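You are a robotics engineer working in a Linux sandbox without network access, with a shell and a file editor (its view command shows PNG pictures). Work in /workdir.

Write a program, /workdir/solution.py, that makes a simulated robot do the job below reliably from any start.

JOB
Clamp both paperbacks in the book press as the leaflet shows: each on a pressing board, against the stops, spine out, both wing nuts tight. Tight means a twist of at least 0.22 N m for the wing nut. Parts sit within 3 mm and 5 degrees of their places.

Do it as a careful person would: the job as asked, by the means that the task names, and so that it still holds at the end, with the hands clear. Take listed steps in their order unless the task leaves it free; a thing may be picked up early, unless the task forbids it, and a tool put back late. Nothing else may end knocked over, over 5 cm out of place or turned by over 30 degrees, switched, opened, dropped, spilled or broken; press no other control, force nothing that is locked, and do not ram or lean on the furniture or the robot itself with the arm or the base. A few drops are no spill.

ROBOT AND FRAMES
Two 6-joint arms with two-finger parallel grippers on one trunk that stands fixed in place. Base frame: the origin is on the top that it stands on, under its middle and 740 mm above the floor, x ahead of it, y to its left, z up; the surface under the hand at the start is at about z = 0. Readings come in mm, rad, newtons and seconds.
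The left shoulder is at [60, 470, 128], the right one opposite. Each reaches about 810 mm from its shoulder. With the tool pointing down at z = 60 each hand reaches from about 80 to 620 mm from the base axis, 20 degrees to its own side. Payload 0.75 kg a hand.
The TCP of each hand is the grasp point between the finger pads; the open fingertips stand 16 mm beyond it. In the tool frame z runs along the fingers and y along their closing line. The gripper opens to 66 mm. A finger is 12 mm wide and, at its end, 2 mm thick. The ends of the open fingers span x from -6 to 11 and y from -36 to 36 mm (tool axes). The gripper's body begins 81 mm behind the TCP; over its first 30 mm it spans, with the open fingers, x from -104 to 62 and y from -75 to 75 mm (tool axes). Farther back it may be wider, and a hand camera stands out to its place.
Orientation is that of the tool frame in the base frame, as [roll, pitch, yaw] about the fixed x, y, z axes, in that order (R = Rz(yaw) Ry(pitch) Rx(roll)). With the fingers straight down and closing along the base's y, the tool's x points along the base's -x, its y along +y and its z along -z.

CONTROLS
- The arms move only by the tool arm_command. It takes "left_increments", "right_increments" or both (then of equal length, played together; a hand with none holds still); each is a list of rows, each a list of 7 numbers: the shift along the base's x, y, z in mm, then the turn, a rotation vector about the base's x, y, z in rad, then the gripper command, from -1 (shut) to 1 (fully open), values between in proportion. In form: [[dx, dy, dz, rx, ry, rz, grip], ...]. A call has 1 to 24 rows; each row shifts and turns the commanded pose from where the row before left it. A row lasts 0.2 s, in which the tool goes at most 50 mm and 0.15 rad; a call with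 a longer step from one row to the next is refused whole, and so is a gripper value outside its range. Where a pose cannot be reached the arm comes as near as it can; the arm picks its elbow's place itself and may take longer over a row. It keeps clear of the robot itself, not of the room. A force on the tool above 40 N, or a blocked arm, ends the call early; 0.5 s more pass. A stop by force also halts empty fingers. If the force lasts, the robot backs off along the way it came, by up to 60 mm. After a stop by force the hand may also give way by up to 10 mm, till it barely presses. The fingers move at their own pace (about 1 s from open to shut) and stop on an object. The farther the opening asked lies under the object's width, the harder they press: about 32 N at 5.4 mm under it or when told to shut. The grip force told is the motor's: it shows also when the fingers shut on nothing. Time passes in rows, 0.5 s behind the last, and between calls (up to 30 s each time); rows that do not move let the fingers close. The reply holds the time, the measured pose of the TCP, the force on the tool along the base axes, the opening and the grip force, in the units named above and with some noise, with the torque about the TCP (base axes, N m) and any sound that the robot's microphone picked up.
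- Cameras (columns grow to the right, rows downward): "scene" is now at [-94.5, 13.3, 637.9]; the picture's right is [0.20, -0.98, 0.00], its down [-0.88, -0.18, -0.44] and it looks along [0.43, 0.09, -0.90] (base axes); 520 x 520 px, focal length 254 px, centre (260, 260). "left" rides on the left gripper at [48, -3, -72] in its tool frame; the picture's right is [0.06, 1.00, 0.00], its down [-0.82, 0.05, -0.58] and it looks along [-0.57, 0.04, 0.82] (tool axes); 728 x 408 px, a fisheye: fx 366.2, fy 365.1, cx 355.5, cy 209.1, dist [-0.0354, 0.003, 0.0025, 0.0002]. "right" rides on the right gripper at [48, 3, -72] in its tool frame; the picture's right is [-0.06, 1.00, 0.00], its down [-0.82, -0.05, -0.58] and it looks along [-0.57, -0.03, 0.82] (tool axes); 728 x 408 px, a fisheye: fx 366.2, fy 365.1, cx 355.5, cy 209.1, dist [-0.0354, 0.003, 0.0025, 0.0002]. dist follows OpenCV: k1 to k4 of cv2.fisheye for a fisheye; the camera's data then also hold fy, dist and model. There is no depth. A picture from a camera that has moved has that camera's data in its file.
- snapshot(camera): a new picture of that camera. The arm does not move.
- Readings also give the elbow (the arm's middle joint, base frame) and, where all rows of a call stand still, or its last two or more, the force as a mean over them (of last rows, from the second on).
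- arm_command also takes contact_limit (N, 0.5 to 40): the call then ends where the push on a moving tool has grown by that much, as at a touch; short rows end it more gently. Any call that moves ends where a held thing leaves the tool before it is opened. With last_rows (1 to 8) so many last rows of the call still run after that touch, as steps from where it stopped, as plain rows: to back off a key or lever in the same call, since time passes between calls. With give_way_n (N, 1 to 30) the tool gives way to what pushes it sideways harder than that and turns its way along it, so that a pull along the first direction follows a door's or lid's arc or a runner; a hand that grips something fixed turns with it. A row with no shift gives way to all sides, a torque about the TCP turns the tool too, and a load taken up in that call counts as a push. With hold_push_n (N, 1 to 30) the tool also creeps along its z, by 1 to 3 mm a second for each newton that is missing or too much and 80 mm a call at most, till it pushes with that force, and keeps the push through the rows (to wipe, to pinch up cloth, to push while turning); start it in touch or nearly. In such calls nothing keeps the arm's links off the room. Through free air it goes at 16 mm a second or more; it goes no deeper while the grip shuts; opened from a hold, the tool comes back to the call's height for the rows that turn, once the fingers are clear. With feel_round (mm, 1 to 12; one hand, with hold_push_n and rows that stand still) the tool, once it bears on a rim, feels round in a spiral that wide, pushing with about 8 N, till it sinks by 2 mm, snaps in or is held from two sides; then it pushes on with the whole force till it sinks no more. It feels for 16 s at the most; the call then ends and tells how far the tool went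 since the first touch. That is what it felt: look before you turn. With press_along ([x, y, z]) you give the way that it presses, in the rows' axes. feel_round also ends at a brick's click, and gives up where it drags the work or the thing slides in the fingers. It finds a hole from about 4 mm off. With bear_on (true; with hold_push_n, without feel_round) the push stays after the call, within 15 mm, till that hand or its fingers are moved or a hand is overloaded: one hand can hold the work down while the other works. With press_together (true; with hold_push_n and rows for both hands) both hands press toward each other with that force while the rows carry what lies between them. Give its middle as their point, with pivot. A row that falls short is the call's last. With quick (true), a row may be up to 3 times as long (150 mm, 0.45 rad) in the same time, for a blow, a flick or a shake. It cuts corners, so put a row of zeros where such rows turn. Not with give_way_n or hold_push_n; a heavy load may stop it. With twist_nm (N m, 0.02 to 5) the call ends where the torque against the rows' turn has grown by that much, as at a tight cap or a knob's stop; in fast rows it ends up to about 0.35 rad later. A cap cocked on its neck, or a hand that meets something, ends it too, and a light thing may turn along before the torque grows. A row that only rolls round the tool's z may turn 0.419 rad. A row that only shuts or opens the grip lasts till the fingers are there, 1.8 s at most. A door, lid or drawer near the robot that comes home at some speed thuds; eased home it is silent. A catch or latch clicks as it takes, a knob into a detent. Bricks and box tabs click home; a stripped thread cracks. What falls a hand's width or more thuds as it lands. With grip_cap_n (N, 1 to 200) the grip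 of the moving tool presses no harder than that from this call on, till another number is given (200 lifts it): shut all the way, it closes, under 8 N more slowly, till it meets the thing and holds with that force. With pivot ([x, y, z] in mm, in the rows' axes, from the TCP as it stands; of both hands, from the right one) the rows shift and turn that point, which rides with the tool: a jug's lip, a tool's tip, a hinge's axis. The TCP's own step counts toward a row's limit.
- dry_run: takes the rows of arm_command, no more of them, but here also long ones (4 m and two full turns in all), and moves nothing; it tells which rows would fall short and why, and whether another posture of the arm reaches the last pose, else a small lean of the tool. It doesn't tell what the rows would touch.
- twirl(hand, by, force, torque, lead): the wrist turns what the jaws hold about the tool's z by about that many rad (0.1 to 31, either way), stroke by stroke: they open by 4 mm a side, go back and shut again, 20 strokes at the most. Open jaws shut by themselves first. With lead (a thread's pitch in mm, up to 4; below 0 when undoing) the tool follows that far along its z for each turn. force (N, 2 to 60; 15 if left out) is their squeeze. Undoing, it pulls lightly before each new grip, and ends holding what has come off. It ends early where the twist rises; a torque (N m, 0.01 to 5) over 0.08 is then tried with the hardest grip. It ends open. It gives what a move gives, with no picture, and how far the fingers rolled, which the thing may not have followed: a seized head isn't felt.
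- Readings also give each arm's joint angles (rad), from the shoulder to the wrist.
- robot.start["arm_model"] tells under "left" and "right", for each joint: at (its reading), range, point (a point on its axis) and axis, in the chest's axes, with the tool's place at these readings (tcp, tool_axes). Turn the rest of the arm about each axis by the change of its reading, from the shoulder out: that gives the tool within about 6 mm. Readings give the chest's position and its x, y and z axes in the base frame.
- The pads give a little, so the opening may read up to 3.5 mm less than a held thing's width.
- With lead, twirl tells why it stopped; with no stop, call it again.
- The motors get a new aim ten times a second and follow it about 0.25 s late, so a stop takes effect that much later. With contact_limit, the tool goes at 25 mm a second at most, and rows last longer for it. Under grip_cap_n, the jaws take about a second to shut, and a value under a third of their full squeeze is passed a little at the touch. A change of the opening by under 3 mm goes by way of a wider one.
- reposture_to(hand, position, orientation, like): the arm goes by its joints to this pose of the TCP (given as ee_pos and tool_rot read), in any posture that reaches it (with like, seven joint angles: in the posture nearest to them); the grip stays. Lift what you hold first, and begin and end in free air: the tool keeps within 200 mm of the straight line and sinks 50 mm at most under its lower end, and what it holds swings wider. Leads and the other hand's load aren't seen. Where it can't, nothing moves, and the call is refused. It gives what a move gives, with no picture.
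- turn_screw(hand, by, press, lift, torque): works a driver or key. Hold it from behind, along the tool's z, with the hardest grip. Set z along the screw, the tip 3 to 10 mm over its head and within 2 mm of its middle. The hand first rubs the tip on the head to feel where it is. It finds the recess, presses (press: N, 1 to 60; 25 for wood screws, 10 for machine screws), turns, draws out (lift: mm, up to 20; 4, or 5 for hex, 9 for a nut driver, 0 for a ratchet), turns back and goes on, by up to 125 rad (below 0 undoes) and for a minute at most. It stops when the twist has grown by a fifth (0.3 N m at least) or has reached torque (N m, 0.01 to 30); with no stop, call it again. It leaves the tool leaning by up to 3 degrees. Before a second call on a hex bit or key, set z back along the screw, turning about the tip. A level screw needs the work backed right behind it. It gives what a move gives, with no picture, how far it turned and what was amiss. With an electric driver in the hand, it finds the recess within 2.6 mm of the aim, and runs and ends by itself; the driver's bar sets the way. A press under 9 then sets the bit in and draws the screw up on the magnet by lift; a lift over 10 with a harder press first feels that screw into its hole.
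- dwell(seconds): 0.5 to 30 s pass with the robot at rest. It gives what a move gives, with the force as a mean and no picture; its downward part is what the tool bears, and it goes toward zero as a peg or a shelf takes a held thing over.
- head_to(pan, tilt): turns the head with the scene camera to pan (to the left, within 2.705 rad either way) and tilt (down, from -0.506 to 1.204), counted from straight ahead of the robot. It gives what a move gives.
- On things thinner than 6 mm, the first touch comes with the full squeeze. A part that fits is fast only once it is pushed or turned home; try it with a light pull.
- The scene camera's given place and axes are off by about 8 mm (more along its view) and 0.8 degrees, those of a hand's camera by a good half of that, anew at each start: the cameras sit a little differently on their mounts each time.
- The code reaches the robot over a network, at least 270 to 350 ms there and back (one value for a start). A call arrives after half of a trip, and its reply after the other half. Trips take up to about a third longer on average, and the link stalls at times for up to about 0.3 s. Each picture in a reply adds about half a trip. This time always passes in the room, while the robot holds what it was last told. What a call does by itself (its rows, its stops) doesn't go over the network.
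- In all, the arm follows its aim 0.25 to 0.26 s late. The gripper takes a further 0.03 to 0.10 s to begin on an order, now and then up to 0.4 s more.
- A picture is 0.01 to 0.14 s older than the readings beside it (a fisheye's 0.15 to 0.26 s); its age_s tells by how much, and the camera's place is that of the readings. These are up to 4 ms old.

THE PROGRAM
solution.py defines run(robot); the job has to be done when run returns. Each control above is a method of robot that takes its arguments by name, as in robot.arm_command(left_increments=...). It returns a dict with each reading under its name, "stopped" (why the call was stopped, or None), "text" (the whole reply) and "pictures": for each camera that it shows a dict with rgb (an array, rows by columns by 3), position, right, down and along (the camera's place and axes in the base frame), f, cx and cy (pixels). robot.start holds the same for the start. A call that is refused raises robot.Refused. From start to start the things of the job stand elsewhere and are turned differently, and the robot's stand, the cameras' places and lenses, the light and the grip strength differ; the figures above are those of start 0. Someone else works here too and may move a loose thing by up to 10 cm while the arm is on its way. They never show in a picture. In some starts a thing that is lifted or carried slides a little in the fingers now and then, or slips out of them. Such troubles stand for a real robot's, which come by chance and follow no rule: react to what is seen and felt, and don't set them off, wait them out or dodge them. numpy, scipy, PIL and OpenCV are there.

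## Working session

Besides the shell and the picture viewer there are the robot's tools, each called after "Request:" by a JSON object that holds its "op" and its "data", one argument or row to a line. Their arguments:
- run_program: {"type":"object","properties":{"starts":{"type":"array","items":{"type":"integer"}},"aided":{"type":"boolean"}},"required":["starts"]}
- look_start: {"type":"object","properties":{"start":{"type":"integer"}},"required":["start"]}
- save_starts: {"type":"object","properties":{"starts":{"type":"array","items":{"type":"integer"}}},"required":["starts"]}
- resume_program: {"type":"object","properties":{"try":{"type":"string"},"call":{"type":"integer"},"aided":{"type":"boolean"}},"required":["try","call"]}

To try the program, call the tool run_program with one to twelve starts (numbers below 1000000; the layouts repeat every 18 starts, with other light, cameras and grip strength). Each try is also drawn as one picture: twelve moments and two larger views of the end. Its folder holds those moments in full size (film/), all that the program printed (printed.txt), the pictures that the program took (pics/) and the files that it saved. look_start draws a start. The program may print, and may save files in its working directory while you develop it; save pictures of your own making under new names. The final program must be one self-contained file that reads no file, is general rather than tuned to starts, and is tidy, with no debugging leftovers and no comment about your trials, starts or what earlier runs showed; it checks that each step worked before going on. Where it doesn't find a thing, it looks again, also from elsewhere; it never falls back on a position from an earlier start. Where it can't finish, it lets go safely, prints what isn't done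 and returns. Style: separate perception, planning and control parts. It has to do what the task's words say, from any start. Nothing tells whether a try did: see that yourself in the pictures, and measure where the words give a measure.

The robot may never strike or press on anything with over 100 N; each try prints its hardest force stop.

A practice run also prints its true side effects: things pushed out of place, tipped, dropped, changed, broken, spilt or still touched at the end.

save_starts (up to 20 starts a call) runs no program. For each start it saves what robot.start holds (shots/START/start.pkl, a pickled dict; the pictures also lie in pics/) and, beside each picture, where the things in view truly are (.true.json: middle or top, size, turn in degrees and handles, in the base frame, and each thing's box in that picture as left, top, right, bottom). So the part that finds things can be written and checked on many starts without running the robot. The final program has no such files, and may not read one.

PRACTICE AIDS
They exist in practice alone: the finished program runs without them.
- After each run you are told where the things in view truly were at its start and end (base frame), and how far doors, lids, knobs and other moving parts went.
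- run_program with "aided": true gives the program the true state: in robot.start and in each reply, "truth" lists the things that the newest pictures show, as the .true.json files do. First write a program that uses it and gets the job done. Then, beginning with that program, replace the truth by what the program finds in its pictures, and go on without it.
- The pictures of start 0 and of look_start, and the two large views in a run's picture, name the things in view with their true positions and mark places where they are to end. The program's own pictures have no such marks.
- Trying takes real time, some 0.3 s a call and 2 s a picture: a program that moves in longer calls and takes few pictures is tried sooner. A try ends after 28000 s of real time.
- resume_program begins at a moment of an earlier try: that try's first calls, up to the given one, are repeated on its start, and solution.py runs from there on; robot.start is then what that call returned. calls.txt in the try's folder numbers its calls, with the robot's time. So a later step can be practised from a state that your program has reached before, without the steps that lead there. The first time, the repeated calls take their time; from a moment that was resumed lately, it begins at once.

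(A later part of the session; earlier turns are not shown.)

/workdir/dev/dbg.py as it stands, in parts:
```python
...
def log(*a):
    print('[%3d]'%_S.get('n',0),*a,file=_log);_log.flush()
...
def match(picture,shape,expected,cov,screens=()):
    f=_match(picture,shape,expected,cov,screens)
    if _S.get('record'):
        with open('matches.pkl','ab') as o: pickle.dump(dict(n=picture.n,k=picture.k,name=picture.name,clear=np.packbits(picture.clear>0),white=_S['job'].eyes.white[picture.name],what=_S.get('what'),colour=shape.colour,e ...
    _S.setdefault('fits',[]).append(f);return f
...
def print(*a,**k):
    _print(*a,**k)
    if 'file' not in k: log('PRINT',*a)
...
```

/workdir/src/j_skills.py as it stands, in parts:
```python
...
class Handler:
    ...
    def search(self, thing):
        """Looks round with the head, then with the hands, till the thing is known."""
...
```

```bash
cd /workdir && cat src/k_job.py
```

```text
# ============================================================================
# The job
# ============================================================================

class Job(Handler):
    """The leaflet's steps. Each can be taken up again from wherever it broke off."""

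    SNUG, TIGHT = 0.24, 0.48

    def in_press(self, thing):
        return inverse(self.world.pose(self.press)) @ self.world.pose(thing)

    def on_press(self, hand, pose):
        """The tool pose that brings the held thing to a pose in the press's frame."""
        return hand.holding_at(self.world.pose(self.press) @ pose)

    def stow(self, thing, pose=None):
        """Takes a thing to lie in the press from now on."""
        self.world.place(thing, self.in_press(thing) if pose is None else pose, (1.5, 1.5, 1), 1, self.press)

    def adopt(self, thing):
        """Has a close look at a thing that was found in the press, and takes it to belong there."""
        name = nearer_hand(self.middle_of(thing))
        self.view(name, self.middle_of(thing), 230)
        self.inspect(self.hands[name], thing)
        self.stow(thing)

    # ---- Boards and platen

    def holes(self, plate):
        return carry(self.in_press(plate), [-STUD_X * X, STUD_X * X])

    def plate_level(self, plate):
        return self.holes(plate)[:, 2].max()

    def on_studs(self, thing):
        if thing not in (*self.boards, self.platen) or thing not in self.world.values:
            return False
        astray = np.abs(np.abs(self.holes(thing)[:, :2]) - (STUD_X, 0)).max()
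        return astray < 7 and BED - 6 < self.plate_level(thing) < STUD_TOP - 5

    def plate_goal(self, hand, level, x=0.0, y=0.0, twist=0.0):
        """The tool pose that has the held plate square to the press, the nearer way round."""
        yaw = np.pi * round(yaw_of(self.in_press(self.world.held(hand.name))) / np.pi)
        return self.on_press(hand, flat(x, y, level, yaw + twist))

    def rub(self, hand, level, pattern, force):
        """Rubs the held plate about while it presses down."""
        hand.trace([self.plate_goal(hand, level, *point) for point in pattern], push=-force * Z)
        self.check_hold(hand, self.stack)

    def thread_plate(self, hand, plate, seat):
        """Brings the held plate over the studs and gets their tips into its holes."""
        self.eyes.look("scene", self.press)
        yaw = np.pi * round(yaw_of(inverse(self.world.pose(self.press)) @ seat) / np.pi)
        for aside in (-75, 75):
            tool = self.on_press(hand, flat(0, aside, STUD_TOP + 25, yaw))
            if self.planner.choose([(0, hand.name, [tool])], [plate], margin=10.0)[0]:
                hand.travel(tool)
                self.check_hold(hand, self.stack)
        hand.travel(self.on_press(hand, flat(0, 0, STUD_TOP + 14, yaw)))
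        self.check_hold(hand, self.stack)
        for guess in guesses():
            hand.settle(self.plate_goal(hand, STUD_TOP + 2.5, *guess), 0.6)
            self.rub(hand, STUD_TOP - 1, guess + wiggle(1.4), 7.0)
            if STUD_TOP - 5 < self.plate_level(plate) < STUD_TOP - 1:
                self.rub(hand, STUD_TOP - 5, guess + wiggle(1.4), 7.0)
            if self.plate_level(plate) < STUD_TOP - 5:
                return
        raise Trouble(f"the {plate.name} doesn't go on the studs")

    def lower_plate(self, hand, plate, height):
        """Takes the held plate down the studs, rubbing it free where it sticks."""
        stuck, reached = 0, self.plate_level(plate)
        height = max(height, BED - carry(inverse(self.world.values[plate]), FINGERTIP * Z)[2])
        while reached > height + 2 + min(stuck, 3):
            require(stuck < 8, f"the {plate.name} sticks on the studs")
            level = max(reached - 30, THREAD_END if reached > THREAD_END - 2 else 0, height)
            if not stuck and reached > level + 3.5:
                hand.glide(self.plate_goal(hand, level), pace=4.0, touching=True, push=-2 * Z)
                self.check_hold(hand, self.stack)
            else:
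                self.rub(hand, max(reached - 2, height), star(min(3.0 + stuck, 5.0), 2.0 * stuck), 5.0 + stuck / 2)
            before, reached = reached, self.plate_level(plate)
            stuck = stuck + 1 if reached > before - 2.5 else 0
        hand.glide(self.plate_goal(hand, reached), touching=True)

    def lies_flat(self, plate, height):
        return plate in self.stack and np.abs(self.holes(plate)[:, 2] - height).max() < 3

    def fit_plate(self, plate, height):
        """Threads a board or the platen on both studs and lays it at this height."""
        self.search(plate)
        if self.on_studs(plate) and not self.world.holder(plate):
            self.adopt(plate)
            if self.lies_flat(plate, height):
                return
        if self.on_studs(plate) and self.world.holder(plate):
            hand = self.hands[self.world.holder(plate)]
        else:
            hand, seat = self.fetch(plate, lambda: plate_stops(self.world.pose(self.press), height))
            if not self.on_studs(plate):
                self.thread_plate(hand, plate, seat)
        self.lower_plate(hand, plate, height)
        self.let_go(hand)
        self.stow(plate, flat(0, 0, height, np.pi * round(yaw_of(self.in_press(plate)) / np.pi)))
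        hand.lift(STUD_TOP + 35 - hand.pose[2, 3] + FINGERTIP)
        self.inspect(hand, plate)
        require(self.lies_flat(plate, height), f"the {plate.name} doesn't lie flat")

    # ---- Books

    def misfit(self, book, height):
        """A book's offsets from its seat along and across the press, and its turn."""
        return to_twist(inverse(book_seat(book, height)) @ self.in_press(book))[[0, 1, 5]]

    def lay_book(self, book, height):
        """Stands a book on its fore edge on the board and lets the spine down on the lower finger."""
        hand, pose = self.fetch(book, lambda: book_stops(self.world.pose(self.press), book, height))
        tilt = angle_between(pose[:3, 2], Z)
        tilted = book_tilted(book, height, tilt)
        hand.travel(self.on_press(hand, shift(35 * Z) @ tilted @ shift(-70 * Y)))
        self.eyes.look("scene", self.press, besides=[book])
        self.check_hold(hand, self.stack)
        hand.settle(self.on_press(hand, shift(18 * Z) @ tilted @ shift(-25 * Y)), 2.0, 2)
        self.check_hold(hand, self.stack)
        hand.settle(self.on_press(hand, shift(6 * Z) @ tilted), 0.8)
        self.check_hold(hand, self.stack)
        hand.settle(self.on_press(hand, shift(4 * Z) @ tilted), 0.6)
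        hand.glide(self.on_press(hand, tilted), pace=1.5, touching=True, push=-3 * Z)
        start, spread_by, press = hand.pose, (Drive.OPEN - hand.drive.gap) / 2, self.world.pose(self.press)
        self.stow(book, book_tilted(book, height, 0))
        self.world.doubt(book, self.world.upright(book, (3, 4, 0), (0, 0, 3)))
        hand.drive.open_to(Drive.OPEN)
        edge = np.array([0, -BOOK_WIDTH / 2, book.shape.bounds[0, 2]])
        support = carry(press @ tilted, edge - spread_by * Z)
        arc = np.linspace(tilt - np.arctan2(spread_by, BOOK_WIDTH), -3 / BOOK_WIDTH, 6)
        poses = [shift(carry(press @ book_tilted(book, height, angle), edge) - support) @ start for angle in arc]
        hand.glide(*poses, pace=4.0)
        hand.settle(poses[-1], 1.5, 1)
        hand.glide(shift(-BOOK_RETREAT * (press @ tilted)[:3, 1]) @ poses[-1], pace=6.0)
        hand.lift(45)
        self.inspect(hand, book)

    def push_book(self, book, height, side):
        """Pushes a book's spine (side 0) towards the stops' middle, or an end; tells whether a hand could."""
        world, face, gap = self.world, book_face(side), END_GAP if side else Drive.OPEN

        def course():
            """The book's poses in the press at the first touch and at the end."""
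            (x, y, yaw), seat = self.misfit(book, height), book_seat(book, height)
            if side:
                return shift(x + side * gap / 2 * abs(yaw), y, 0) @ seat, shift(0.4 * side, y, 0) @ seat
            steer = np.clip(x, 0.45 * min(y, 0), -0.45 * min(y, 0))
            return shift(x, min(y, 0) - gap / 2 * abs(yaw), 0) @ seat, shift(x - steer, 0, 0) @ seat

        def face_at(pose, ahead=0.0, up=0.0):
            return world.pose(self.press) @ pose @ face @ shift(0, ahead, up)

        def goal(pose, ahead=0.0, up=0.0):
            return face_at(pose, ahead, up) @ tool

        first, last = course()
        name, tools = self.planner.choose(pushes(book, [face_at(last), face_at(first, -14)], gap), [book], gap)
        if not name:
            return False
        hand, tool = self.use(name), inverse(face_at(last)) @ tools[0]
        hand.travel(goal(first, -22, 75))
        hand.drive.open_to(Drive.OPEN)
        if not self.inspect(hand, book):
            self.use(name).travel(goal(first, -22, 75))
        first, last = course()
        hand.drive.open_to(gap)
        hand.glide(goal(first, -14, 25), goal(first, -12))
        hand.settle(goal(first, -6), 1.2, 3)
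        hand.glide(goal(first), goal(last, -1), pace=2.0, touching=not side)
        hand.glide(goal(last, 0 if side else 2), pace=1.5, touching=not side)
        hand.glide(goal(last, -12), goal(last, -22, 75))
        self.stow(book, last)
        world.doubt(book, world.upright(book, (3, 2, 0), (0, 0, 2)))
        hand.drive.open_to(Drive.OPEN)
        self.inspect(hand, book)
        return True

    def seat_book(self, book, height):
        """Lays a book on its board and brings it against the stops and to the middle."""
        if book in self.stack:
            self.adopt(book)
        else:
            self.lay_book(book, height)
        at_stops = np.inf
        for _ in range(7):
            x, y, yaw = self.misfit(book, height)
            if y < max(at_stops - 1.2, -4.0) or abs(yaw) > 1.5 * DEG:
                require(self.push_book(book, height, 0), f"no hand reaches the spine of the {book.name}")
                at_stops = self.misfit(book, height)[1]
            elif abs(x) < 1.8 or not self.push_book(book, height, np.sign(x)):
                require(abs(x) < 3.3, f"no hand reaches the end of the {book.name}")
                return
        raise Trouble(f"the {book.name} doesn't come to its place")

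    # ---- Wing nuts

    def nut_level(self, nut):
        return self.in_press(nut)[2, 3]

    def start_nut(self, nut):
        """Sets a nut on the tip of a free stud."""
        taken = [np.sign(self.in_press(other)[0, 3]) for other in self.nuts if other in self.stack]
        sides = [side for side in (-1, 1) if side not in taken]
        hand, seat = self.fetch(nut, lambda: nut_stops(self.world.pose(self.press), sides))
        seat, around = levelled(inverse(self.world.pose(self.press)) @ seat, 0), [self.press, self.platen]
        side = np.sign(seat[0, 3])

        def goal(level, x=0.0, y=0.0):
            return self.on_press(hand, shift(x, y, 0) @ on_stud(side, level, yaw_of(seat)))

        hand.travel(goal(STUD_TOP + 40))
        self.check_hold(hand, around)
        hand.settle(goal(STUD_TOP + 12), 1.0)
        self.check_hold(hand, around)
        for guess in guesses()[:, :2]:
            hand.settle(goal(STUD_TOP + 3, *guess), 0.6)
            hand.trace([goal(STUD_TOP - 3, *guess + point[:2]) for point in wiggle(1.0)], push=-5 * Z)
            self.check_hold(hand, around)
            if self.nut_level(nut) < STUD_TOP - 2.5:
                break
        require(self.nut_level(nut) < STUD_TOP - 2.5, "the wing nut doesn't go on the stud")
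        hand.glide(hand.pose, touching=True)
        self.let_go(hand)
        self.stow(nut, on_stud(side, THREAD_START, yaw_of(self.in_press(nut))))
        self.world.doubt(nut, self.world.upright(nut, (0, 0, 1.5), (2, 2, 4)))
        hand.withdraw(25)
        self.inspect(hand, nut)

    def reach_nut(self, nut):
        """Sets the fingertips between the wings of a nut on its stud; returns the hand."""
        name, lean = self.planner.turner(nut)
        require(name, "no hand can turn the wing nut")
        hand = self.use(name)

        def entry():
            tools = between_wings(self.world.pose(nut), lean) @ np.array([turn(0 * Z), turn(np.pi * Z)])
            return tools[np.abs(self.world.joints_for(name, tools)[0][:, 5] + ROLL_END - np.pi / 2).argmin()]

        def wind_up():
            hand.drive.anchor()
            hand.drive.roll(self.world.joints_for(name, entry())[0][5] - hand.drive.joints[5])

        for _ in range(3):
            above = entry() @ shift(-25 * Z)
            if separation(hand.pose, above)[0] < 10 and angle_between(hand.pose[:3, 2], above[:3, 2]) < 0.1:
                wind_up()
            else:
                hand.travel(above)
            hand.drive.open_to(STROKE_GAP)
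            if self.inspect(hand, nut):
                if separation(hand.pose, entry())[1] > 0.3:
                    wind_up()
                hand.settle(entry(), 1.5, 3)
                return hand
        raise Trouble("the wing nut is out of sight")

    def turn_nut(self, nut, limit=None):
        """Gives a nut up to half a turn; with a limit by steps, and tells whether its twist reached that."""
        hand = self.reach_nut(nut)
        drive, start = hand.drive, hand.drive.joints[5]
        end = min(start + FREE_ROLL + np.pi, ROLL_END)
        if limit is None:
            reached = bool(drive.roll(end - start, 0.25, twist_nm=self.SNUG))
        else:
            stopped = drive.roll(FREE_ROLL - 10 * DEG)
            for _ in range(60):
                if stopped or drive.twist >= limit or drive.joints[5] > end - 0.1:
                    break
                stopped = drive.roll((12 if drive.twist < 0.17 else 3) * DEG * (1 if limit == self.SNUG else 0.4))
            astray = np.hypot(*(inverse(self.world.pose(nut)) @ hand.pose @ shift(FINGERTIP * Z))[:2, 3])
            reached = drive.twist >= limit and astray < 7
        turned = max(drive.joints[5] - start - FREE_ROLL, 0)
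        self.world.values[nut] = self.world.values[nut] @ flat(0, 0, -PITCH * turned / (2 * np.pi), -turned)
        self.world.doubt(nut, self.world.upright(nut, (0.1, 0.1, 0.2), (0.5, 0.5, 10)))
        if drive.roll(-0.4):
            drive.roll(-0.2)
        hand.glide(hand.pose @ shift(-24 * Z))
        return reached

    def screw_on(self, nut, height):
        """Starts a nut and runs it down to just over the platen at this height."""
        if nut not in self.stack:
            self.start_nut(nut)
        for _ in range(24):
            level, astray = self.nut_level(nut), np.hypot(*np.abs(self.in_press(nut)[:2, 3]) - (STUD_X, 0))
            if astray > 6 or level > STUD_TOP:
                self.world.place(nut, self.world.pose(nut), 3, 3)
                raise Trouble("the wing nut isn't on its stud")
            if level < height + 2.2 or (self.turn_nut(nut) and level < height + 3.5):
                return
        raise Trouble("the wing nut doesn't run down")

    def tighten(self, height):
        """Keeps the platen level by always turning the higher nut, and raises the twist by turns."""
        for limit in (self.SNUG, self.TIGHT, 0.9 * self.TIGHT):
            loose = list(self.nuts)
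            for _ in range(14):
                if loose:
                    nut = max(loose, key=self.nut_level)
                    if self.turn_nut(nut, limit):
                        loose.remove(nut)
            require(not loose, "a wing nut doesn't get tight")
        require(all(self.nut_level(nut) < height + 2.5 for nut in self.nuts), "a wing nut is stuck above the platen")

    # ---- The whole

    def steps(self):
        """What is to be done, in words and as calls."""
        steps, height = [("find the press", self.calibrate)], BED
        for which, board, book in zip(("first", "second"), self.boards, self.books):
            steps.append((f"put in the {which} board", functools.partial(self.fit_plate, board, height)))
            steps.append((f"put in the {book.name}", functools.partial(self.seat_book, book, height + BOARD_THICK)))
            height += BOARD_THICK + np.ptp(book.shape.bounds[:, 2])
        steps.append(("put on the platen", functools.partial(self.fit_plate, self.platen, height)))
        for which, nut in zip(("first", "second"), self.nuts):
            steps.append((f"screw on the {which} wing nut", functools.partial(self.screw_on, nut, height + PLATEN_THICK)))
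        return steps + [("tighten the wing nuts", functools.partial(self.tighten, height + PLATEN_THICK))]

    def attempt(self, step):
        """Does a step, getting clear and beginning again after trouble; tells whether it was done."""
        for _ in range(4):
            try:
                step()
                return True
            except Trouble as trouble:
                print(f"Trouble: {trouble}.")
                for hand in self.hands.values():
                    with contextlib.suppress(Trouble):
                        self.get_clear(hand)
        return False

    def get_clear(self, hand):
        """Backs a hand out of whatever it is at; it keeps what it has a hold of."""
        thing = self.world.held(hand.name)
        hand.drive.send(np.zeros((4, 6)))
        if thing and self.has_hold(hand):
            if not self.on_studs(thing):
                hand.lift(25)
            self.check_hold(hand, self.stack)
        elif separation(hand.pose, hand.home)[0] > 40:
            if thing:
                self.world.forget(thing)
            if not hand.drive.opening:
                hand.drive.open_to(min(hand.drive.gap + 14, Drive.OPEN))
            hand.withdraw(35)
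            hand.lift(40)

    def leave(self):
        """Sets down what the hands still hold and takes them out of the way."""
        for hand in self.hands.values():
            thing = self.world.held(hand.name)
            if thing and not self.on_studs(thing):
                with contextlib.suppress(Trouble):
                    leg = self.planner.next_leg(thing, self.free_places(thing))
                    require(leg, f"there is no place for the {thing.name}")
                    self.set_down(hand, leg.stop.poses[0])
            if self.world.held(hand.name):
                with contextlib.suppress(Trouble):
                    hand.lift(-lowest(thing.shape, self.world.pose(thing)), pace=4.0, contact_limit=18.0)
                self.let_go(hand)
                with contextlib.suppress(Trouble):
                    self.get_clear(hand)
        self.attempt(self.park)


def run(robot):
    job = Job(robot)
    steps = job.steps()
    while steps and job.attempt(steps[0][1]):
        steps.pop(0)
    job.leave()
    print("Not done: " + ", ".join(words for words, _ in steps) + "." if steps else "Both paperbacks are clamped.")
```

```bash
cd /workdir && cat dev/ed.py dev/q1.py dev/plan_test.py dev/mock_extra.py dev/rematch.py; cat mock.sh; wc -l dev/mock.py; ls runs | tail -15
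```

```text
def sub(path,*pairs):
    s=open(path).read()
    for a,b in zip(pairs[::2],pairs[1::2]):
        assert s.count(a)==1,(path,a,s.count(a));s=s.replace(a,b)
    open(path,'w').write(s)
def between(path,a,b,new):
    s=open(path).read();i=s.index(a);j=s.index(b,i) if b else len(s);open(path,'w').write(s[:i]+new+s[j:])
exec(open('/workdir/dev/plan_test.py').read())
def test(j):
    w=j.world;P=w.pose(j.press);out=[]
    for book,h in ((j.books[0],59),(j.books[1],88)):
        w.place(j.boards[0],flat(0,0,h-9,0),1,1,j.press);w.place(book,book_seat(book,h),1,1,j.press)
        for side in (-1,0,1):
            face=P@book_seat(book,h)@book_face(side);gap=END_GAP if side else 66
            n,t=j.planner.choose(pushes(book,[face,face@shift(0,-13 if side else -30,0)],gap),[book],gap)
            if n:
                z=(inverse(face)@t[0])[:3,2];out.append('%s%3.0f/%3.0f'%(n[0],np.arcsin(z[1])/DEG,np.arcsin(z[0])/DEG))
            else: out.append('  NONE  ')
    return out
for s in range(18):
    j,bare=make(s)
    _print('%2d'%s,' | '.join(test(j)))
import os,sys;os.makedirs('/tmp/w',exist_ok=True);os.chdir('/tmp/w')
import json,glob
src=open('/workdir/solution.py').read();exec(src)
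def log(*a):pass
def layout(s):
    T={}
    for f in glob.glob(f'/workdir/shots/{s}/pics/*.true.json'):
        for t in json.load(open(f))['things']: T[(t['name'],tuple(t['centre']))]=t
    return list(T.values())
def truepose(t):
    x,y,z=t['centre'];n=t['name'];a=t['yaw']*DEG
    if 'paperback' in n: return flat(x,y,z-.5,a-np.pi/2)@STANDING
    T=flat(x,y,z,a)
    if n=='wing nut' and t['tilt']>30: T=T@turn(t['tilt']*DEG*X)
    return T@shift(0,0,-t['size'][2]/2)
def make(s):
    class R: start=pickle.load(open(f'/workdir/shots/{s}/start.pkl','rb'))
    j=Job(R());w=j.world;L=layout(s);by=lambda n:[t for t in L if t['name']==n]
    for n,ths in(('press base',[j.press]),('pressing board',j.boards),('green paperback',j.books[:1]),('pink paperback',j.books[1:]),('press platen',[j.platen]),('wing nut',j.nuts),('book press leaflet',[j.leaflet])):
        for t,th in zip(by(n),ths): w.place(th,truepose(t),1,1)
    if j.leaflet not in w.values: w.place(j.leaflet,flat(540 if s==6 else 630,100,0,-np.pi/2),1,1)
    h=by('press parts holder')[0];w.place(j.rack,flat(*h['centre'][:2],0,h['yaw']*DEG),1,1)
    boxes=[(inverse(flat(*t['centre'],t['yaw']*DEG)),np.array(t['size'][:2])/2+18) for t in L if t['name'] in('press base','press parts holder','board rest','book press leaflet','press platen')]
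    def bare(p):
        ok=(np.hypot(p[...,0],p[...,1])>66)&((p[...,0]>0)|(abs(p[...,1])>70))&(p[...,0]>-80)
        for T,h in boxes: ok&=(np.abs(carry(T,p)[...,:2])>h).any(-1)
        return ok
    return j,bare
_route=Router.route
def _r(s,hand,goal,**k):
    r=_route(s,hand,goal,**k)
    if r is None:
        d=s.world.drives[hand];end=s.world.joints_for(hand,goal)[0];print(' start',d.joints/DEG,'end',end/DEG,goal[:3,3])
        obs=s.obstacles(beside=hand);names=[t.name for t in s.world.things if not s.world.holder(t)]+['hand','fore','mast']
        for h in(0,260,380):
            up,down=np.vstack(s.way_out(hand,s.world.tool(hand),h,130)),np.vstack(s.way_out(hand,goal,h,130))[::-1];path=np.vstack([up,np.linspace(up[-1],down[0],30),down]);o=''
            for q in path[::4]:
                L=s.limbs(hand,q,d.gap,s.load(hand));c=[(clearance(*l,*ob),i,n) for i,l in enumerate(L) for ob,n in zip(obs,names)]+[(lowest(*l)-25,i,'floor') for i,l in enumerate(L)]
                c=min(c);o+=' %d:%d%s'%(c[0],c[1],c[2][:3]) if c[0]<26 else ' .'
            print('  ',h,'jump %.2f %.2f'%(np.abs(np.diff(up,axis=0)).max(),np.abs(np.diff(down,axis=0)).max()),o)
    return r
Router.route=_r
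import os,sys,glob,json;exec(open('/workdir/dev/rd.py').read())
os.makedirs('/tmp/w',exist_ok=True);os.chdir('/tmp/w');exec(open('/workdir/solution.py').read());match=_match
from PIL import Image
SH={'press':press_shape(),'pressing board':make_board().shape,'platen':platen_shape(),'green paperback':book_shape('green'),'pink paperback':book_shape('pink'),'wing nut':nut_shape()}
def cases(run):
    R='/workdir/runs/'+run;P=[f for f in sorted(glob.glob(R+'/pics/*.png'),key=lambda f:int(os.path.basename(f).split('_')[0])) if not os.path.basename(f).startswith('000')]
    for m in rd(R+'/matches.pkl'):
        if m['what'] is None: continue
        f=P[m['k']-1];assert m['name'] in os.path.basename(f);d=json.load(open(f[:-4]+'.json'));d=d.get('camera',d) if isinstance(d.get('camera'),dict) else d;d['rgb']=np.array(Image.open(f).convert('RGB'))
        p=Picture(d,m['white']);p.clear=np.float32(np.unpackbits(m['clear'])[:p.clear.size].reshape(p.clear.shape));p.name=m['name'];p.n=m['n'];sc=[]
        for b,T in m['screens']: s=Shape();s.boxes=b;sc.append((s,T))
        yield m,p,SH[m['what']],sc
if __name__=='__main__':
  for run in sys.argv[1:]:
    t=time.time();n=0;A=[]
    for m,p,sh,sc in cases(run):
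        f=match(p,sh,m['expected'],m['cov'],sc);mid=shift(sh.bounds.mean(0));n+=1;A.append((m['share'],f.share))
        d0,d1=(tw(inverse(m['expected']@mid)@T@mid) for T in(m['pose'],f.pose))
        if abs(f.share-m['share'])>.06 or np.abs(d0-d1).max()>1.5: print(m['n'],m['name'],m['what'][:8],'%d %.2f'%(m['count'],m['share']),d0,'-> %d %.2f'%(f.count,f.share),d1)
    print(run,n,np.mean(A,0).round(3).tolist(),'%.2f s each'%((time.time()-t)/n))
#!/bin/bash
export OMP_NUM_THREADS=1 OPENBLAS_NUM_THREADS=1
(python /workdir/dev/mock.py 0 1 2 3 4 5 6 7 8 > /tmp/a.txt 2>&1 & python /workdir/dev/mock.py 9 10 11 12 13 14 15 16 17 > /tmp/b.txt 2>&1; wait); cat /tmp/a.txt /tmp/b.txt
53 dev/mock.py
026_start32
026_start35
026_start7
027_start36
027_start40
027_start41
027_start42
027_start43
027_start44
027_start46
027_start47
027_start49
027_start50
027_start51
027_start53
```

```bash
cd /workdir && cat dev/mock.py; grep -nE "STEP|PUSH|SEATED|PRINT|INSPECT" runs/027_start53/log.txt | cut -c1-170 | head -70
```

```text
import sys;args=sys.argv[1:];__name__='x'
exec(open('/workdir/dev/plan_test.py').read())
VERB=args and args[0]=='-v'
def log(*a):
    if VERB: _print(*a)
    elif a[0]=='PLAN' and a[-1]: _print(a[1][:2]+':'+a[-1][0][0].upper()+str(a[-1][2]),end=' ')
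    elif a[0]=='TURN' and _S.get('lt')!=(a[1],a[3]) and a[5] is None: _S['lt']=(a[1],a[3]);_print(a[2][0],a[3],end=' ')
if VERB: args=args[1:]
class Mock:
    Refused=Exception
    def __init__(s,k):
        s.start=pickle.load(open(f'/workdir/shots/{k}/start.pkl','rb'));s.r={a:b for a,b in s.start.items() if a!='pictures'};s.k=k;s.rows=0;s.calls=0
        s.arm={h:Kinematics(s.r['arm_model'][h],s.r['chest position']) for h in HANDS}
        s.T={h:s.arm[h].tool(np.array(s.r[h+'_joint angles'])[s.arm[h].used]*s.arm[h].signs) for h in HANDS}
    def arm_command(s,**k):
        s.calls+=1
        for h in HANDS:
            rows=k.get(h+'_increments',[]);assert len(rows)<=24
            for r in rows:
                s.rows+=1;assert np.linalg.norm(r[:3])<=50 and np.linalg.norm(r[3:6])<=.419,r
                T=turn(r[3:6])@s.T[h];T[:3,3]=s.T[h][:3,3]+r[:3];s.T[h]=T
                q,sp=s.arm[h].solve(T)
                if (sp<0 or s.arm[h].room(q)<0) and not hasattr(s,'said'): s.said=1;print('  OUT OF REACH',h,sp,q,sys._getframe(5).f_code.co_name)
                s.r[h+'_joint angles']=list(np.insert(q*s.arm[h].signs,2,0));g=33*(r[6]+1)
                if g<1:
                    j=_S['job'];w=j.world;th=w.held(h)
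                    g=j.grasps[h].width if th else min([(np.dot((1,60),separation(w.pose(t)@x.pose,T)),x.width) for t in w.things for x in t.grasps])[1]
                s.r[h+'_finger_gap']=g
            if rows:
                j=_S['job'];tz=0;T=s.T[h]
                for n in j.nuts:
                    if n in j.stack and separation(j.world.pose(n),T)[0]<38 and j.nut_level(n)<121.9 and rows[0][3:6]@T[:3,2]>0: tz=.5
                s.r[h+'_torque']=list(-tz*T[:3,2])
        return dict(s.r)
    def reposture_to(s,**k): return dict(s.r)
    def head_to(s,**k): return dict(s.r)
    def dwell(s,**k): return dict(s.r)
    def snapshot(s,camera): s.calls+=1;return dict(stopped=None,pictures=s.start['pictures'])
Drive.BAND=Drive.BAND*1e-6
class FP:
    def __init__(s,n): s.name=n;s.given_pose=np.eye(4)
Eyes.picture=lambda s,n,**k:(s.link.call('snapshot',camera=n),FP(n))[1];Eyes.see=lambda s,p,t,**k:True;Eyes.check_fingers=lambda s,h:True
def _f(s,p,things,floors=None):
    j=_S['job'];E=everything(j)
    for t in things:
        if t not in s.world.values: s.world.place(t,_S['w0'].values[_S['E0'][E.index(t)]],1,1);s.pixels[t]=15 if p.name=='scene' and t in j.nuts else 99
Eyes.find=_f
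def find_leaflet(p,c): return _S['w0'].values[_S['E0'][1]]
def save(*a):pass
if os.path.exists('/workdir/dev/mock_extra.py'): exec(open('/workdir/dev/mock_extra.py').read())
for k in map(int,args):
    j0,bare=make(k);_S['w0']=j0.world;_S['E0']=everything(j0);Eyes.bare_table=lambda s,p:bare
    m=Mock(k);t=time.time();run(m);print('start',k,'calls',m.calls,'rows',m.rows,'%.0fs'%(time.time()-t),flush=True)
1:[  0] STEP 0 calibrate t 0.0 cpu 1
15:[ 30] STEP 1 fit_plate t 98.6 cpu 25
54:[ 66] INSPECT pressing board True [ 0.4 -0.8 50.7 -0.   0.2 -0. ]
55:[ 66] STEP 2 seat_book t 177.1 cpu 35
84:[101] INSPECT green paperback True [  0.7 -31.3  69.3  -0.    0.3   2. ]
85:[101] PUSH 0 [  0.7 -25.8   2. ]
89:[103] INSPECT green paperback True [  1.  -31.4  68.6   0.3   0.2   2. ]
93:[109] INSPECT green paperback True [ 1.6 -6.9 68.7  0.4  0.4  0. ]
94:[109] PUSHED 0 True [ 1.6 -1.4  0. ]
95:[109] SEATED [ 1.6 -1.4  0. ]
96:[109] STEP 3 fit_plate t 275.8 cpu 45
163:[150] INSPECT pressing board True [ 0.4  0.5 80.  -0.1  0.2 -0.1]
164:[150] STEP 4 seat_book t 375.6 cpu 59
200:[184] INSPECT pink paperback True [  3.7 -27.5  96.9   0.2   0.3   0.3]
201:[184] PUSH 0 [  3.7 -22.    0.3]
207:[186] INSPECT pink paperback True [  3.8 -27.7  96.7   0.2   0.3   0.4]
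213:[192] INSPECT pink paperback True [ 4.  -6.2 96.4  0.2  0.1 -0. ]
214:[192] PUSHED 0 True [ 4.  -0.7 -0. ]
215:[192] PUSH 1.0 [ 4.  -0.7 -0. ]
216:[192] PUSHED 1.0 False [ 4.  -0.7 -0. ]
217:[192] PRINT Trouble: no hand reaches the end of the pink paperback.
225:[200] INSPECT pink paperback True [ 4.1 -6.  96.4  0.1  0.2 -0. ]
226:[200] PUSH 0 [ 4.1 -0.5 -0. ]
232:[203] INSPECT pink paperback True [ 4.  -6.1 96.3 -0.   0.1 -0. ]
238:[210] INSPECT pink paperback True [ 4.1 -6.1 96.4  0.1  0.1 -0. ]
239:[210] PUSHED 0 True [ 4.1 -0.6 -0. ]
240:[210] PUSH 1.0 [ 4.1 -0.6 -0. ]
241:[210] PUSHED 1.0 False [ 4.1 -0.6 -0. ]
242:[210] PRINT Trouble: no hand reaches the end of the pink paperback.
250:[217] INSPECT pink paperback True [ 4.1 -5.9 96.3  0.1  0.2 -0. ]
251:[217] PUSH 0 [ 4.1 -0.4 -0. ]
257:[220] INSPECT pink paperback True [ 4.1 -6.1 96.2  0.1  0.1 -0.1]
263:[227] INSPECT pink paperback True [ 4.  -6.6 96.6  0.2  0.1  0.1]
264:[227] PUSHED 0 True [ 4.  -1.1  0.1]
265:[227] PUSH 1.0 [ 4.  -1.1  0.1]
266:[227] PUSHED 1.0 False [ 4.  -1.1  0.1]
267:[227] PRINT Trouble: no hand reaches the end of the pink paperback.
275:[234] INSPECT pink paperback True [ 4.1 -6.2 96.3  0.1  0.2  0.1]
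276:[234] PUSH 0 [ 4.1 -0.7  0.1]
282:[237] INSPECT pink paperback True [ 4.  -6.5 96.5  0.1  0.1  0.1]
288:[244] INSPECT pink paperback True [ 4.  -6.5 96.5  0.2  0.1  0. ]
289:[244] PUSHED 0 True [ 4. -1.  0.]
290:[244] PUSH 1.0 [ 4. -1.  0.]
291:[244] PUSHED 1.0 False [ 4. -1.  0.]
292:[244] PRINT Trouble: no hand reaches the end of the pink paperback.
295:[248] STEP 5 park t 613.4 cpu 84
297:[249] PRINT Not done: put in the pink paperback, put on the platen, screw on the first wing nut, screw on the second wing nut, tighten the wing nuts.
```

```bash
cd /workdir && for r in runs/027_*; do echo $r; grep -E "PUSH|SEATED" $r/log.txt | head -24 | sed -E 's/^\[ *[0-9]+\] //; s/ +/ /g' | tr '\n' ';' | cut -c1-900; echo; done
```

```text
runs/027_start36
PUSH 0 [ -1.7 -13. -1.5];PUSHED 0 True [-1.8 -1.2 0.1];SEATED [-1.8 -1.2 0.1];PUSH 0 [ 3.5 -15.6 -2. ];PUSHED 0 True [ 1.7 -1.2 -0.1];SEATED [ 1.7 -1.2 -0.1];

runs/027_start40
PUSH 0 [ -1.4 -21.1 -1.2];PUSHED 0 True [-2. -1.9 0.8];PUSH -1.0 [-2. -1.9 0.8];PUSHED -1.0 True [ 0.3 -0.5 -0. ];SEATED [ 0.3 -0.5 -0. ];PUSH 0 [ -2.5 -20.8 -2. ];PUSHED 0 True [-2.9 -1.4 0.8];PUSH -1.0 [-2.9 -1.4 0.8];PUSHED -1.0 True [ 0.7 -0.7 0.1];SEATED [ 0.7 -0.7 0.1];

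runs/027_start41
PUSH 0 [ 0.6 -19.1 -0.9];PUSHED 0 True [ 1.7 -1.2 -0.1];SEATED [ 1.7 -1.2 -0.1];PUSH 0 [ -2.7 -18.2 -0.5];PUSHED 0 True [-3. -0.7 0.3];PUSH -1.0 [-3. -0.7 0.3];PUSHED -1.0 True [-0.3 -0.6 0.1];SEATED [-0.3 -0.6 0.1];

runs/027_start42
PUSH 0 [ 0.7 -23. 0.5];PUSHED 0 True [ 1.6 -1.4 -0.2];SEATED [ 1.6 -1.4 -0.2];PUSH 0 [ 3.3 -22. 1.2];PUSHED 0 True [ 2.6 -1.4 -0.1];PUSH 1.0 [ 2.6 -1.4 -0.1];PUSHED 1.0 True [-1.1 -0.7 -0.2];SEATED [-1.1 -0.7 -0.2];

runs/027_start43
PUSH 0 [ -0.4 -18. -1.5];PUSHED 0 True [-0.1 -0.2 0.2];SEATED [-0.1 -0.2 0.2];PUSH 0 [ 0.4 -15.7 -0.2];PUSHED 0 True [ 0.8 -1.1 0.2];SEATED [ 0.8 -1.1 0.2];

runs/027_start44
PUSH 0 [ -1.5 -22.9 -0.8];PUSHED 0 True [-2.7 -1.6 0.2];PUSH -1.0 [-2.7 -1.6 0.2];PUSHED -1.0 False [-2.7 -1.6 0.2];SEATED [-2.7 -1.6 0.2];PUSH 0 [ 2. -22.3 -0.7];PUSHED 0 True [ 0.8 -1.5 0.1];SEATED [ 0.8 -1.5 0.1];

runs/027_start46
PUSH 0 [ 4.1 -18. 0.1];PUSHED 0 True [ 5.2 -0.6 0.1];PUSH 1.0 [ 5.2 -0.6 0.1];PUSHED 1.0 True [ 2.5 -0.6 0.3];PUSH 1.0 [ 2.5 -0.6 0.3];PUSHED 1.0 True [ 2.3 -0.5 0.2];PUSH 1.0 [ 2.3 -0.5 0.2];PUSHED 1.0 True [ 1.9 -0.3 0. ];PUSH 1.0 [ 1.9 -0.3 0. ];PUSHED 1.0 True [ 1.5 -0.3 0.2];SEATED [ 1.5 -0.3 0.2];PUSH 0 [ -1.7 -22. 1.1];PUSHED 0 True [-1.1 -0.6 -0.1];SEATED [-1.1 -0.6 -0.1];

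runs/027_start47
PUSH 0 [ -3.3 -21.1 -1.1];PUSHED 0 True [-4. -0.6 0.4];PUSH -1.0 [-4. -0.6 0.4];PUSHED -1.0 True [-1.7 -0.4 0.3];SEATED [-1.7 -0.4 0.3];PUSH 0 [ -3. -21.8 -0.8];PUSHED 0 True [-3.6 -1. 0.3];PUSH -1.0 [-3.6 -1. 0.3];PUSHED -1.0 True [-1.8 -0.3 0.2];SEATED [-1.8 -0.3 0.2];

runs/027_start49
PUSH 0 [ -0.4 -23.6 0.7];PUSHED 0 True [ 1.2 -1.4 -0.3];SEATED [ 1.2 -1.4 -0.3];PUSH 0 [ 2.2 -22.6 1.6];PUSHED 0 True [ 2.5 0.6 -0.8];PUSH 1.0 [ 2.5 0.6 -0.8];PUSHED 1.0 True [ 1.8 -1. -0.6];PUSH 0 [ 1.8 -1. -0.6];PUSHED 0 True [ 2.4 0.7 -0.3];PUSH 1.0 [ 2.4 0.7 -0.3];PUSHED 1.0 True [ 0.3 -0.5 -0. ];PUSH 0 [ 0.3 -0.5 -0. ];PUSHED 0 True [ 1. 0. -0.2];SEATED [ 1. 0. -0.2];

runs/027_start50
PUSH 0 [ -2.3 -19.8 -1.2];PUSHED 0 True [-2.6 -1. -0.3];PUSH -1.0 [-2.6 -1. -0.3];PUSHED -1.0 True [ 0.3 -0.6 0.4];SEATED [ 0.3 -0.6 0.4];PUSH 0 [ 1.1 -19.9 -1.2];PUSHED 0 True [-0.9 -0.5 -0. ];SEATED [-0.9 -0.5 -0. ];

runs/027_start51
PUSH 0 [ 2. -16.8 0.5];PUSHED 0 True [ 2.8 -1.4 -0. ];PUSH 1.0 [ 2.8 -1.4 -0. ];PUSHED 1.0 True [ 1.3 -0.6 -0.6];SEATED [ 1.3 -0.6 -0.6];PUSH 0 [ -2.2 -18.8 1.5];PUSHED 0 True [-1.6 -0.6 0. ];SEATED [-1.6 -0.6 0. ];

runs/027_start53
PUSH 0 [ 0.7 -25.8 2. ];PUSHED 0 True [ 1.6 -1.4 0. ];SEATED [ 1.6 -1.4 0. ];PUSH 0 [ 3.7 -22. 0.3];PUSHED 0 True [ 4. -0.7 -0. ];PUSH 1.0 [ 4. -0.7 -0. ];PUSHED 1.0 False [ 4. -0.7 -0. ];PUSH 0 [ 4.1 -0.5 -0. ];PUSHED 0 True [ 4.1 -0.6 -0. ];PUSH 1.0 [ 4.1 -0.6 -0. ];PUSHED 1.0 False [ 4.1 -0.6 -0. ];PUSH 0 [ 4.1 -0.4 -0. ];PUSHED 0 True [ 4. -1.1 0.1];PUSH 1.0 [ 4. -1.1 0.1];PUSHED 1.0 False [ 4. -1.1 0.1];PUSH 0 [ 4.1 -0.7 0.1];PUSHED 0 True [ 4. -1. 0.];PUSH 1.0 [ 4. -1. 0.];PUSHED 1.0 False [ 4. -1. 0.];
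```

```bash
cd /workdir && grep -hE " see .* OK " runs/02[4-7]_*/log.txt | wc -l; for r in runs/02[4-7]_*; do grep -E " see .* OK " $r/log.txt | awk -v r=$(basename $r) '{for(i=1;i<=NF;i++) if($i=="chi" && $(i+1)>25) print r, $0}'; done | sed -E 's/ +/ /g; s/ at .*held.*/ HELD/; s/ at .*//; s/see //; s/start//' > /tmp/chi.txt; wc -l /tmp/chi.txt; grep -v HELD /tmp/chi.txt | grep -E "press OK" | cut -c1-150; echo; grep -v HELD /tmp/chi.txt | grep -vE "press OK" | awk '{print $0}' | grep -E "^027" | cut -c1-150 | head -50
```

```text
10000
95 /tmp/chi.txt
026_24 [256] scene press OK (479 0.65 0.45) (519 0.95 0.77) chi 207 d [-10. 3.4 -2. 0.4 0.1 -2.7]
026_29 [165] scene press OK (532 0.69 0.55) (547 0.91 0.57) chi 92 d [ 3.5 -4.8 -1.5 0.1 0. -1.7]
026_7 [218] scene press OK (433 0.51 0.13) (434 0.92 0.48) chi 377 d [-13.5 3.2 -1.6 -0.5 0.1 -1.2]
027_49 [305] scene press OK (401 0.62 0.33) (412 0.68 0.32) chi 133 d [-1.9 8.6 1. -0.1 0.1 -4.7]
027_49 [419] scene press OK (406 0.74 0.27) (370 0.95 0.55) chi 214 d [ 2.1 -7.6 1. 0.2 0.3 4.8]

027_43 [125] left pressing board OK (202 0.26 0.16) (207 0.96 0.64) chi 312 d [ 7.1 6.8 9.8 -0. -0.1 7.1]
027_43 [370] right wing nut OK (144 0.00 0.00) (72 0.82 0.66) chi 4105 d [ 94.5 -20.5 8.5 -0.1 -0.9 25.4]
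027_44 [804] left wing nut OK (138 0.91 0.30) chi 26 d [ -0. 0.3 -0.1 -0.8 0.4 -50.2]
027_50 [367] left wing nut OK (126 0.60 0.45) (126 0.80 0.50) chi 130 d [ 2.2 -0.1 2.2 -0.2 -0.1 4.8]
```

```bash
cd /workdir && python - <<'E'
import re,collections
D=collections.defaultdict(list)
for l in open('/tmp/chi.txt'):
    m=re.match(r'(\S+) \[ ?(\d+)\] (\w+) (.*) OK (.*) chi (\d+) d (.*)',l)
    if not m: continue
    f=re.findall(r'\((\d+) ([\d.]+) ',m[5])[-1]
    D[m[4],'HELD' in l].append((float(f[1]),int(f[0]),m[1],m[2],m[3][0]))
for k,v in D.items(): print(k,len(v),sorted(v)[:9])
E
python - <<'E'
import re,glob,collections,numpy as np
D=collections.defaultdict(list)
for f in glob.glob('/workdir/runs/02[4-7]_*/log.txt'):
  for l in open(f):
    m=re.search(r'see (\w+) (.*) (OK|FAIL) (.*) chi',l)
    if m:
        x=re.findall(r'\((\d+) ([\d.]+) ',m[4]);x=max(x,key=lambda a:float(a[1]));D[m[2],m[1]=='scene','held' in l].append((float(x[1]),int(x[0]),m[3]=='OK'))
for k,v in sorted(D.items()):
    v=np.array(v);print(k,len(v),'ok %.2f'%v[:,2].mean(),np.percentile(v[v[:,2]>0,0],[1,5,25,50]).round(2) if v[:,2].any() else '',np.percentile(v[v[:,2]>0,1],[1,5,25,50]).round() if v[:,2].any() else '')
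E
```

```text
('wing nut', False) 8 [(0.64, 103, '024_18', '312', 'r'), (0.66, 152, '025_31', '562', 'l'), (0.78, 153, '025_30', '78', 's'), (0.8, 126, '027_50', '367', 'l'), (0.82, 72, '027_43', '370', 'r'), (0.86, 151, '026_24', '363', 's'), (0.9, 148, '024_18', '314', 'r'), (0.91, 138, '027_44', '804', 'l')]
('pressing board', True) 50 [(0.7, 136, '027_36', '148', 'l'), (0.72, 72, '024_19', '43', 'l'), (0.79, 56, '026_10', '46', 'l'), (0.8, 65, '027_53', '125', 'l'), (0.83, 60, '026_23', '48', 'l'), (0.83, 65, '025_31', '250', 'l'), (0.83, 81, '027_50', '40', 'l'), (0.83, 99, '027_51', '150', 'l'), (0.86, 66, '024_21', '68', 'l')]
('wing nut', True) 5 [(0.64, 94, '027_50', '358', 'r'), (0.66, 130, '024_19', '282', 'r'), (0.76, 123, '027_50', '468', 'l'), (0.8, 125, '025_31', '392', 'r'), (0.85, 117, '025_29', '584', 'l')]
('platen', True) 6 [(0.73, 75, '025_31', '355', 'l'), (0.77, 78, '025_27', '226', 'r'), (0.78, 74, '027_49', '348', 'l'), (0.82, 60, '027_49', '383', 'l'), (0.83, 101, '027_43', '229', 'r'), (0.88, 92, '024_21', '313', 'r')]
('platen', False) 2 [(0.84, 121, '025_24', '336', 'r'), (0.87, 237, '025_26', '313', 'l')]
('press', False) 5 [(0.68, 412, '027_49', '305', 's'), (0.91, 547, '026_29', '165', 's'), (0.92, 434, '026_7', '218', 's'), (0.95, 370, '027_49', '419', 's'), (0.95, 519, '026_24', '256', 's')]
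('green paperback', False) 13 [(0.56, 130, '026_24', '500', 's'), (0.57, 120, '026_24', '566', 's'), (0.57, 127, '026_24', '408', 's'), (0.58, 118, '026_24', '375', 's'), (0.58, 165, '026_24', '599', 's'), (0.6, 119, '026_24', '518', 's'), (0.62, 116, '026_24', '544', 's'), (0.64, 165, '026_24', '489', 's'), (0.7, 126, '026_24', '456', 's')]
('pressing board', False) 1 [(0.96, 207, '027_43', '125', 'l')]
('pink paperback', True) 3 [(0.9, 39, '027_43', '184', 'r'), (0.95, 39, '027_47', '236', 'l'), (0.97, 37, '027_51', '189', 'r')]
('green paperback', True) 2 [(0.98, 41, '027_50', '120', 'l'), (0.98, 43, '027_47', '113', 'l')]
('green paperback', False, False) 1811 ok 0.39 [0.66 0.81 0.9  0.95] [23. 29. 50. 57.]
('green paperback', False, True) 188 ok 0.99 [0.77 0.8  0.88 0.93] [29. 31. 38. 40.]
('green paperback', True, False) 51 ok 1.00 [0.57 0.59 0.64 0.9 ] [ 46. 116. 132. 139.]
('green paperback', True, True) 36 ok 0.94 [0.88 0.9  0.97 0.98] [ 76. 100. 124. 132.]
('parts holder', False, False) 185 ok 0.96 [0.68 0.73 0.83 0.89] [ 40.  49.  89. 142.]
('parts holder', True, False) 37 ok 1.00 [0.82 0.85 0.87 0.89] [358. 379. 406. 420.]
('pink paperback', False, False) 1087 ok 0.51 [0.72 0.82 0.92 0.96] [21. 23. 30. 50.]
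('pink paperback', False, True) 128 ok 1.00 [0.76 0.81 0.88 0.92] [31. 36. 38. 39.]
('pink paperback', True, False) 140 ok 1.00 [0.92 0.93 0.97 0.99] [127. 128. 135. 135.]
('pink paperback', True, True) 25 ok 0.84 [0.87 0.9  0.96 0.97] [ 43.  56. 130. 138.]
('platen', False, False) 1008 ok 0.98 [0.64 0.7  0.79 0.85] [ 47.  53.  92. 119.]
('platen', False, True) 230 ok 0.96 [0.65 0.67 0.75 0.79] [50. 62. 73. 82.]
('platen', True, False) 155 ok 1.00 [0.91 0.93 0.97 0.97] [313. 314. 317. 320.]
('press', False, False) 2962 ok 0.89 [0.64 0.7  0.78 0.84] [ 23.  36.  96. 146.]
('press', True, False) 398 ok 1.00 [0.71 0.84 0.89 0.92] [278. 306. 401. 462.]
('pressing board', False, False) 2975 ok 0.34 [0.57 0.64 0.78 0.91] [20. 22. 36. 48.]
('pressing board', False, True) 1141 ok 0.91 [0.68 0.75 0.83 0.88] [28. 40. 52. 62.]
('pressing board', True, False) 125 ok 1.00 [0.82 0.85 0.88 0.89] [241. 241. 251. 252.]
('wing nut', False, False) 1295 ok 0.70 [0.66 0.73 0.8  0.83] [ 42.  96. 118. 126.]
('wing nut', False, True) 223 ok 0.96 [0.59 0.62 0.7  0.76] [ 88.  90. 117. 123.]
('wing nut', True, False) 326 ok 0.79 [0.8  0.82 0.88 0.92] [ 79. 127. 142. 143.]
```

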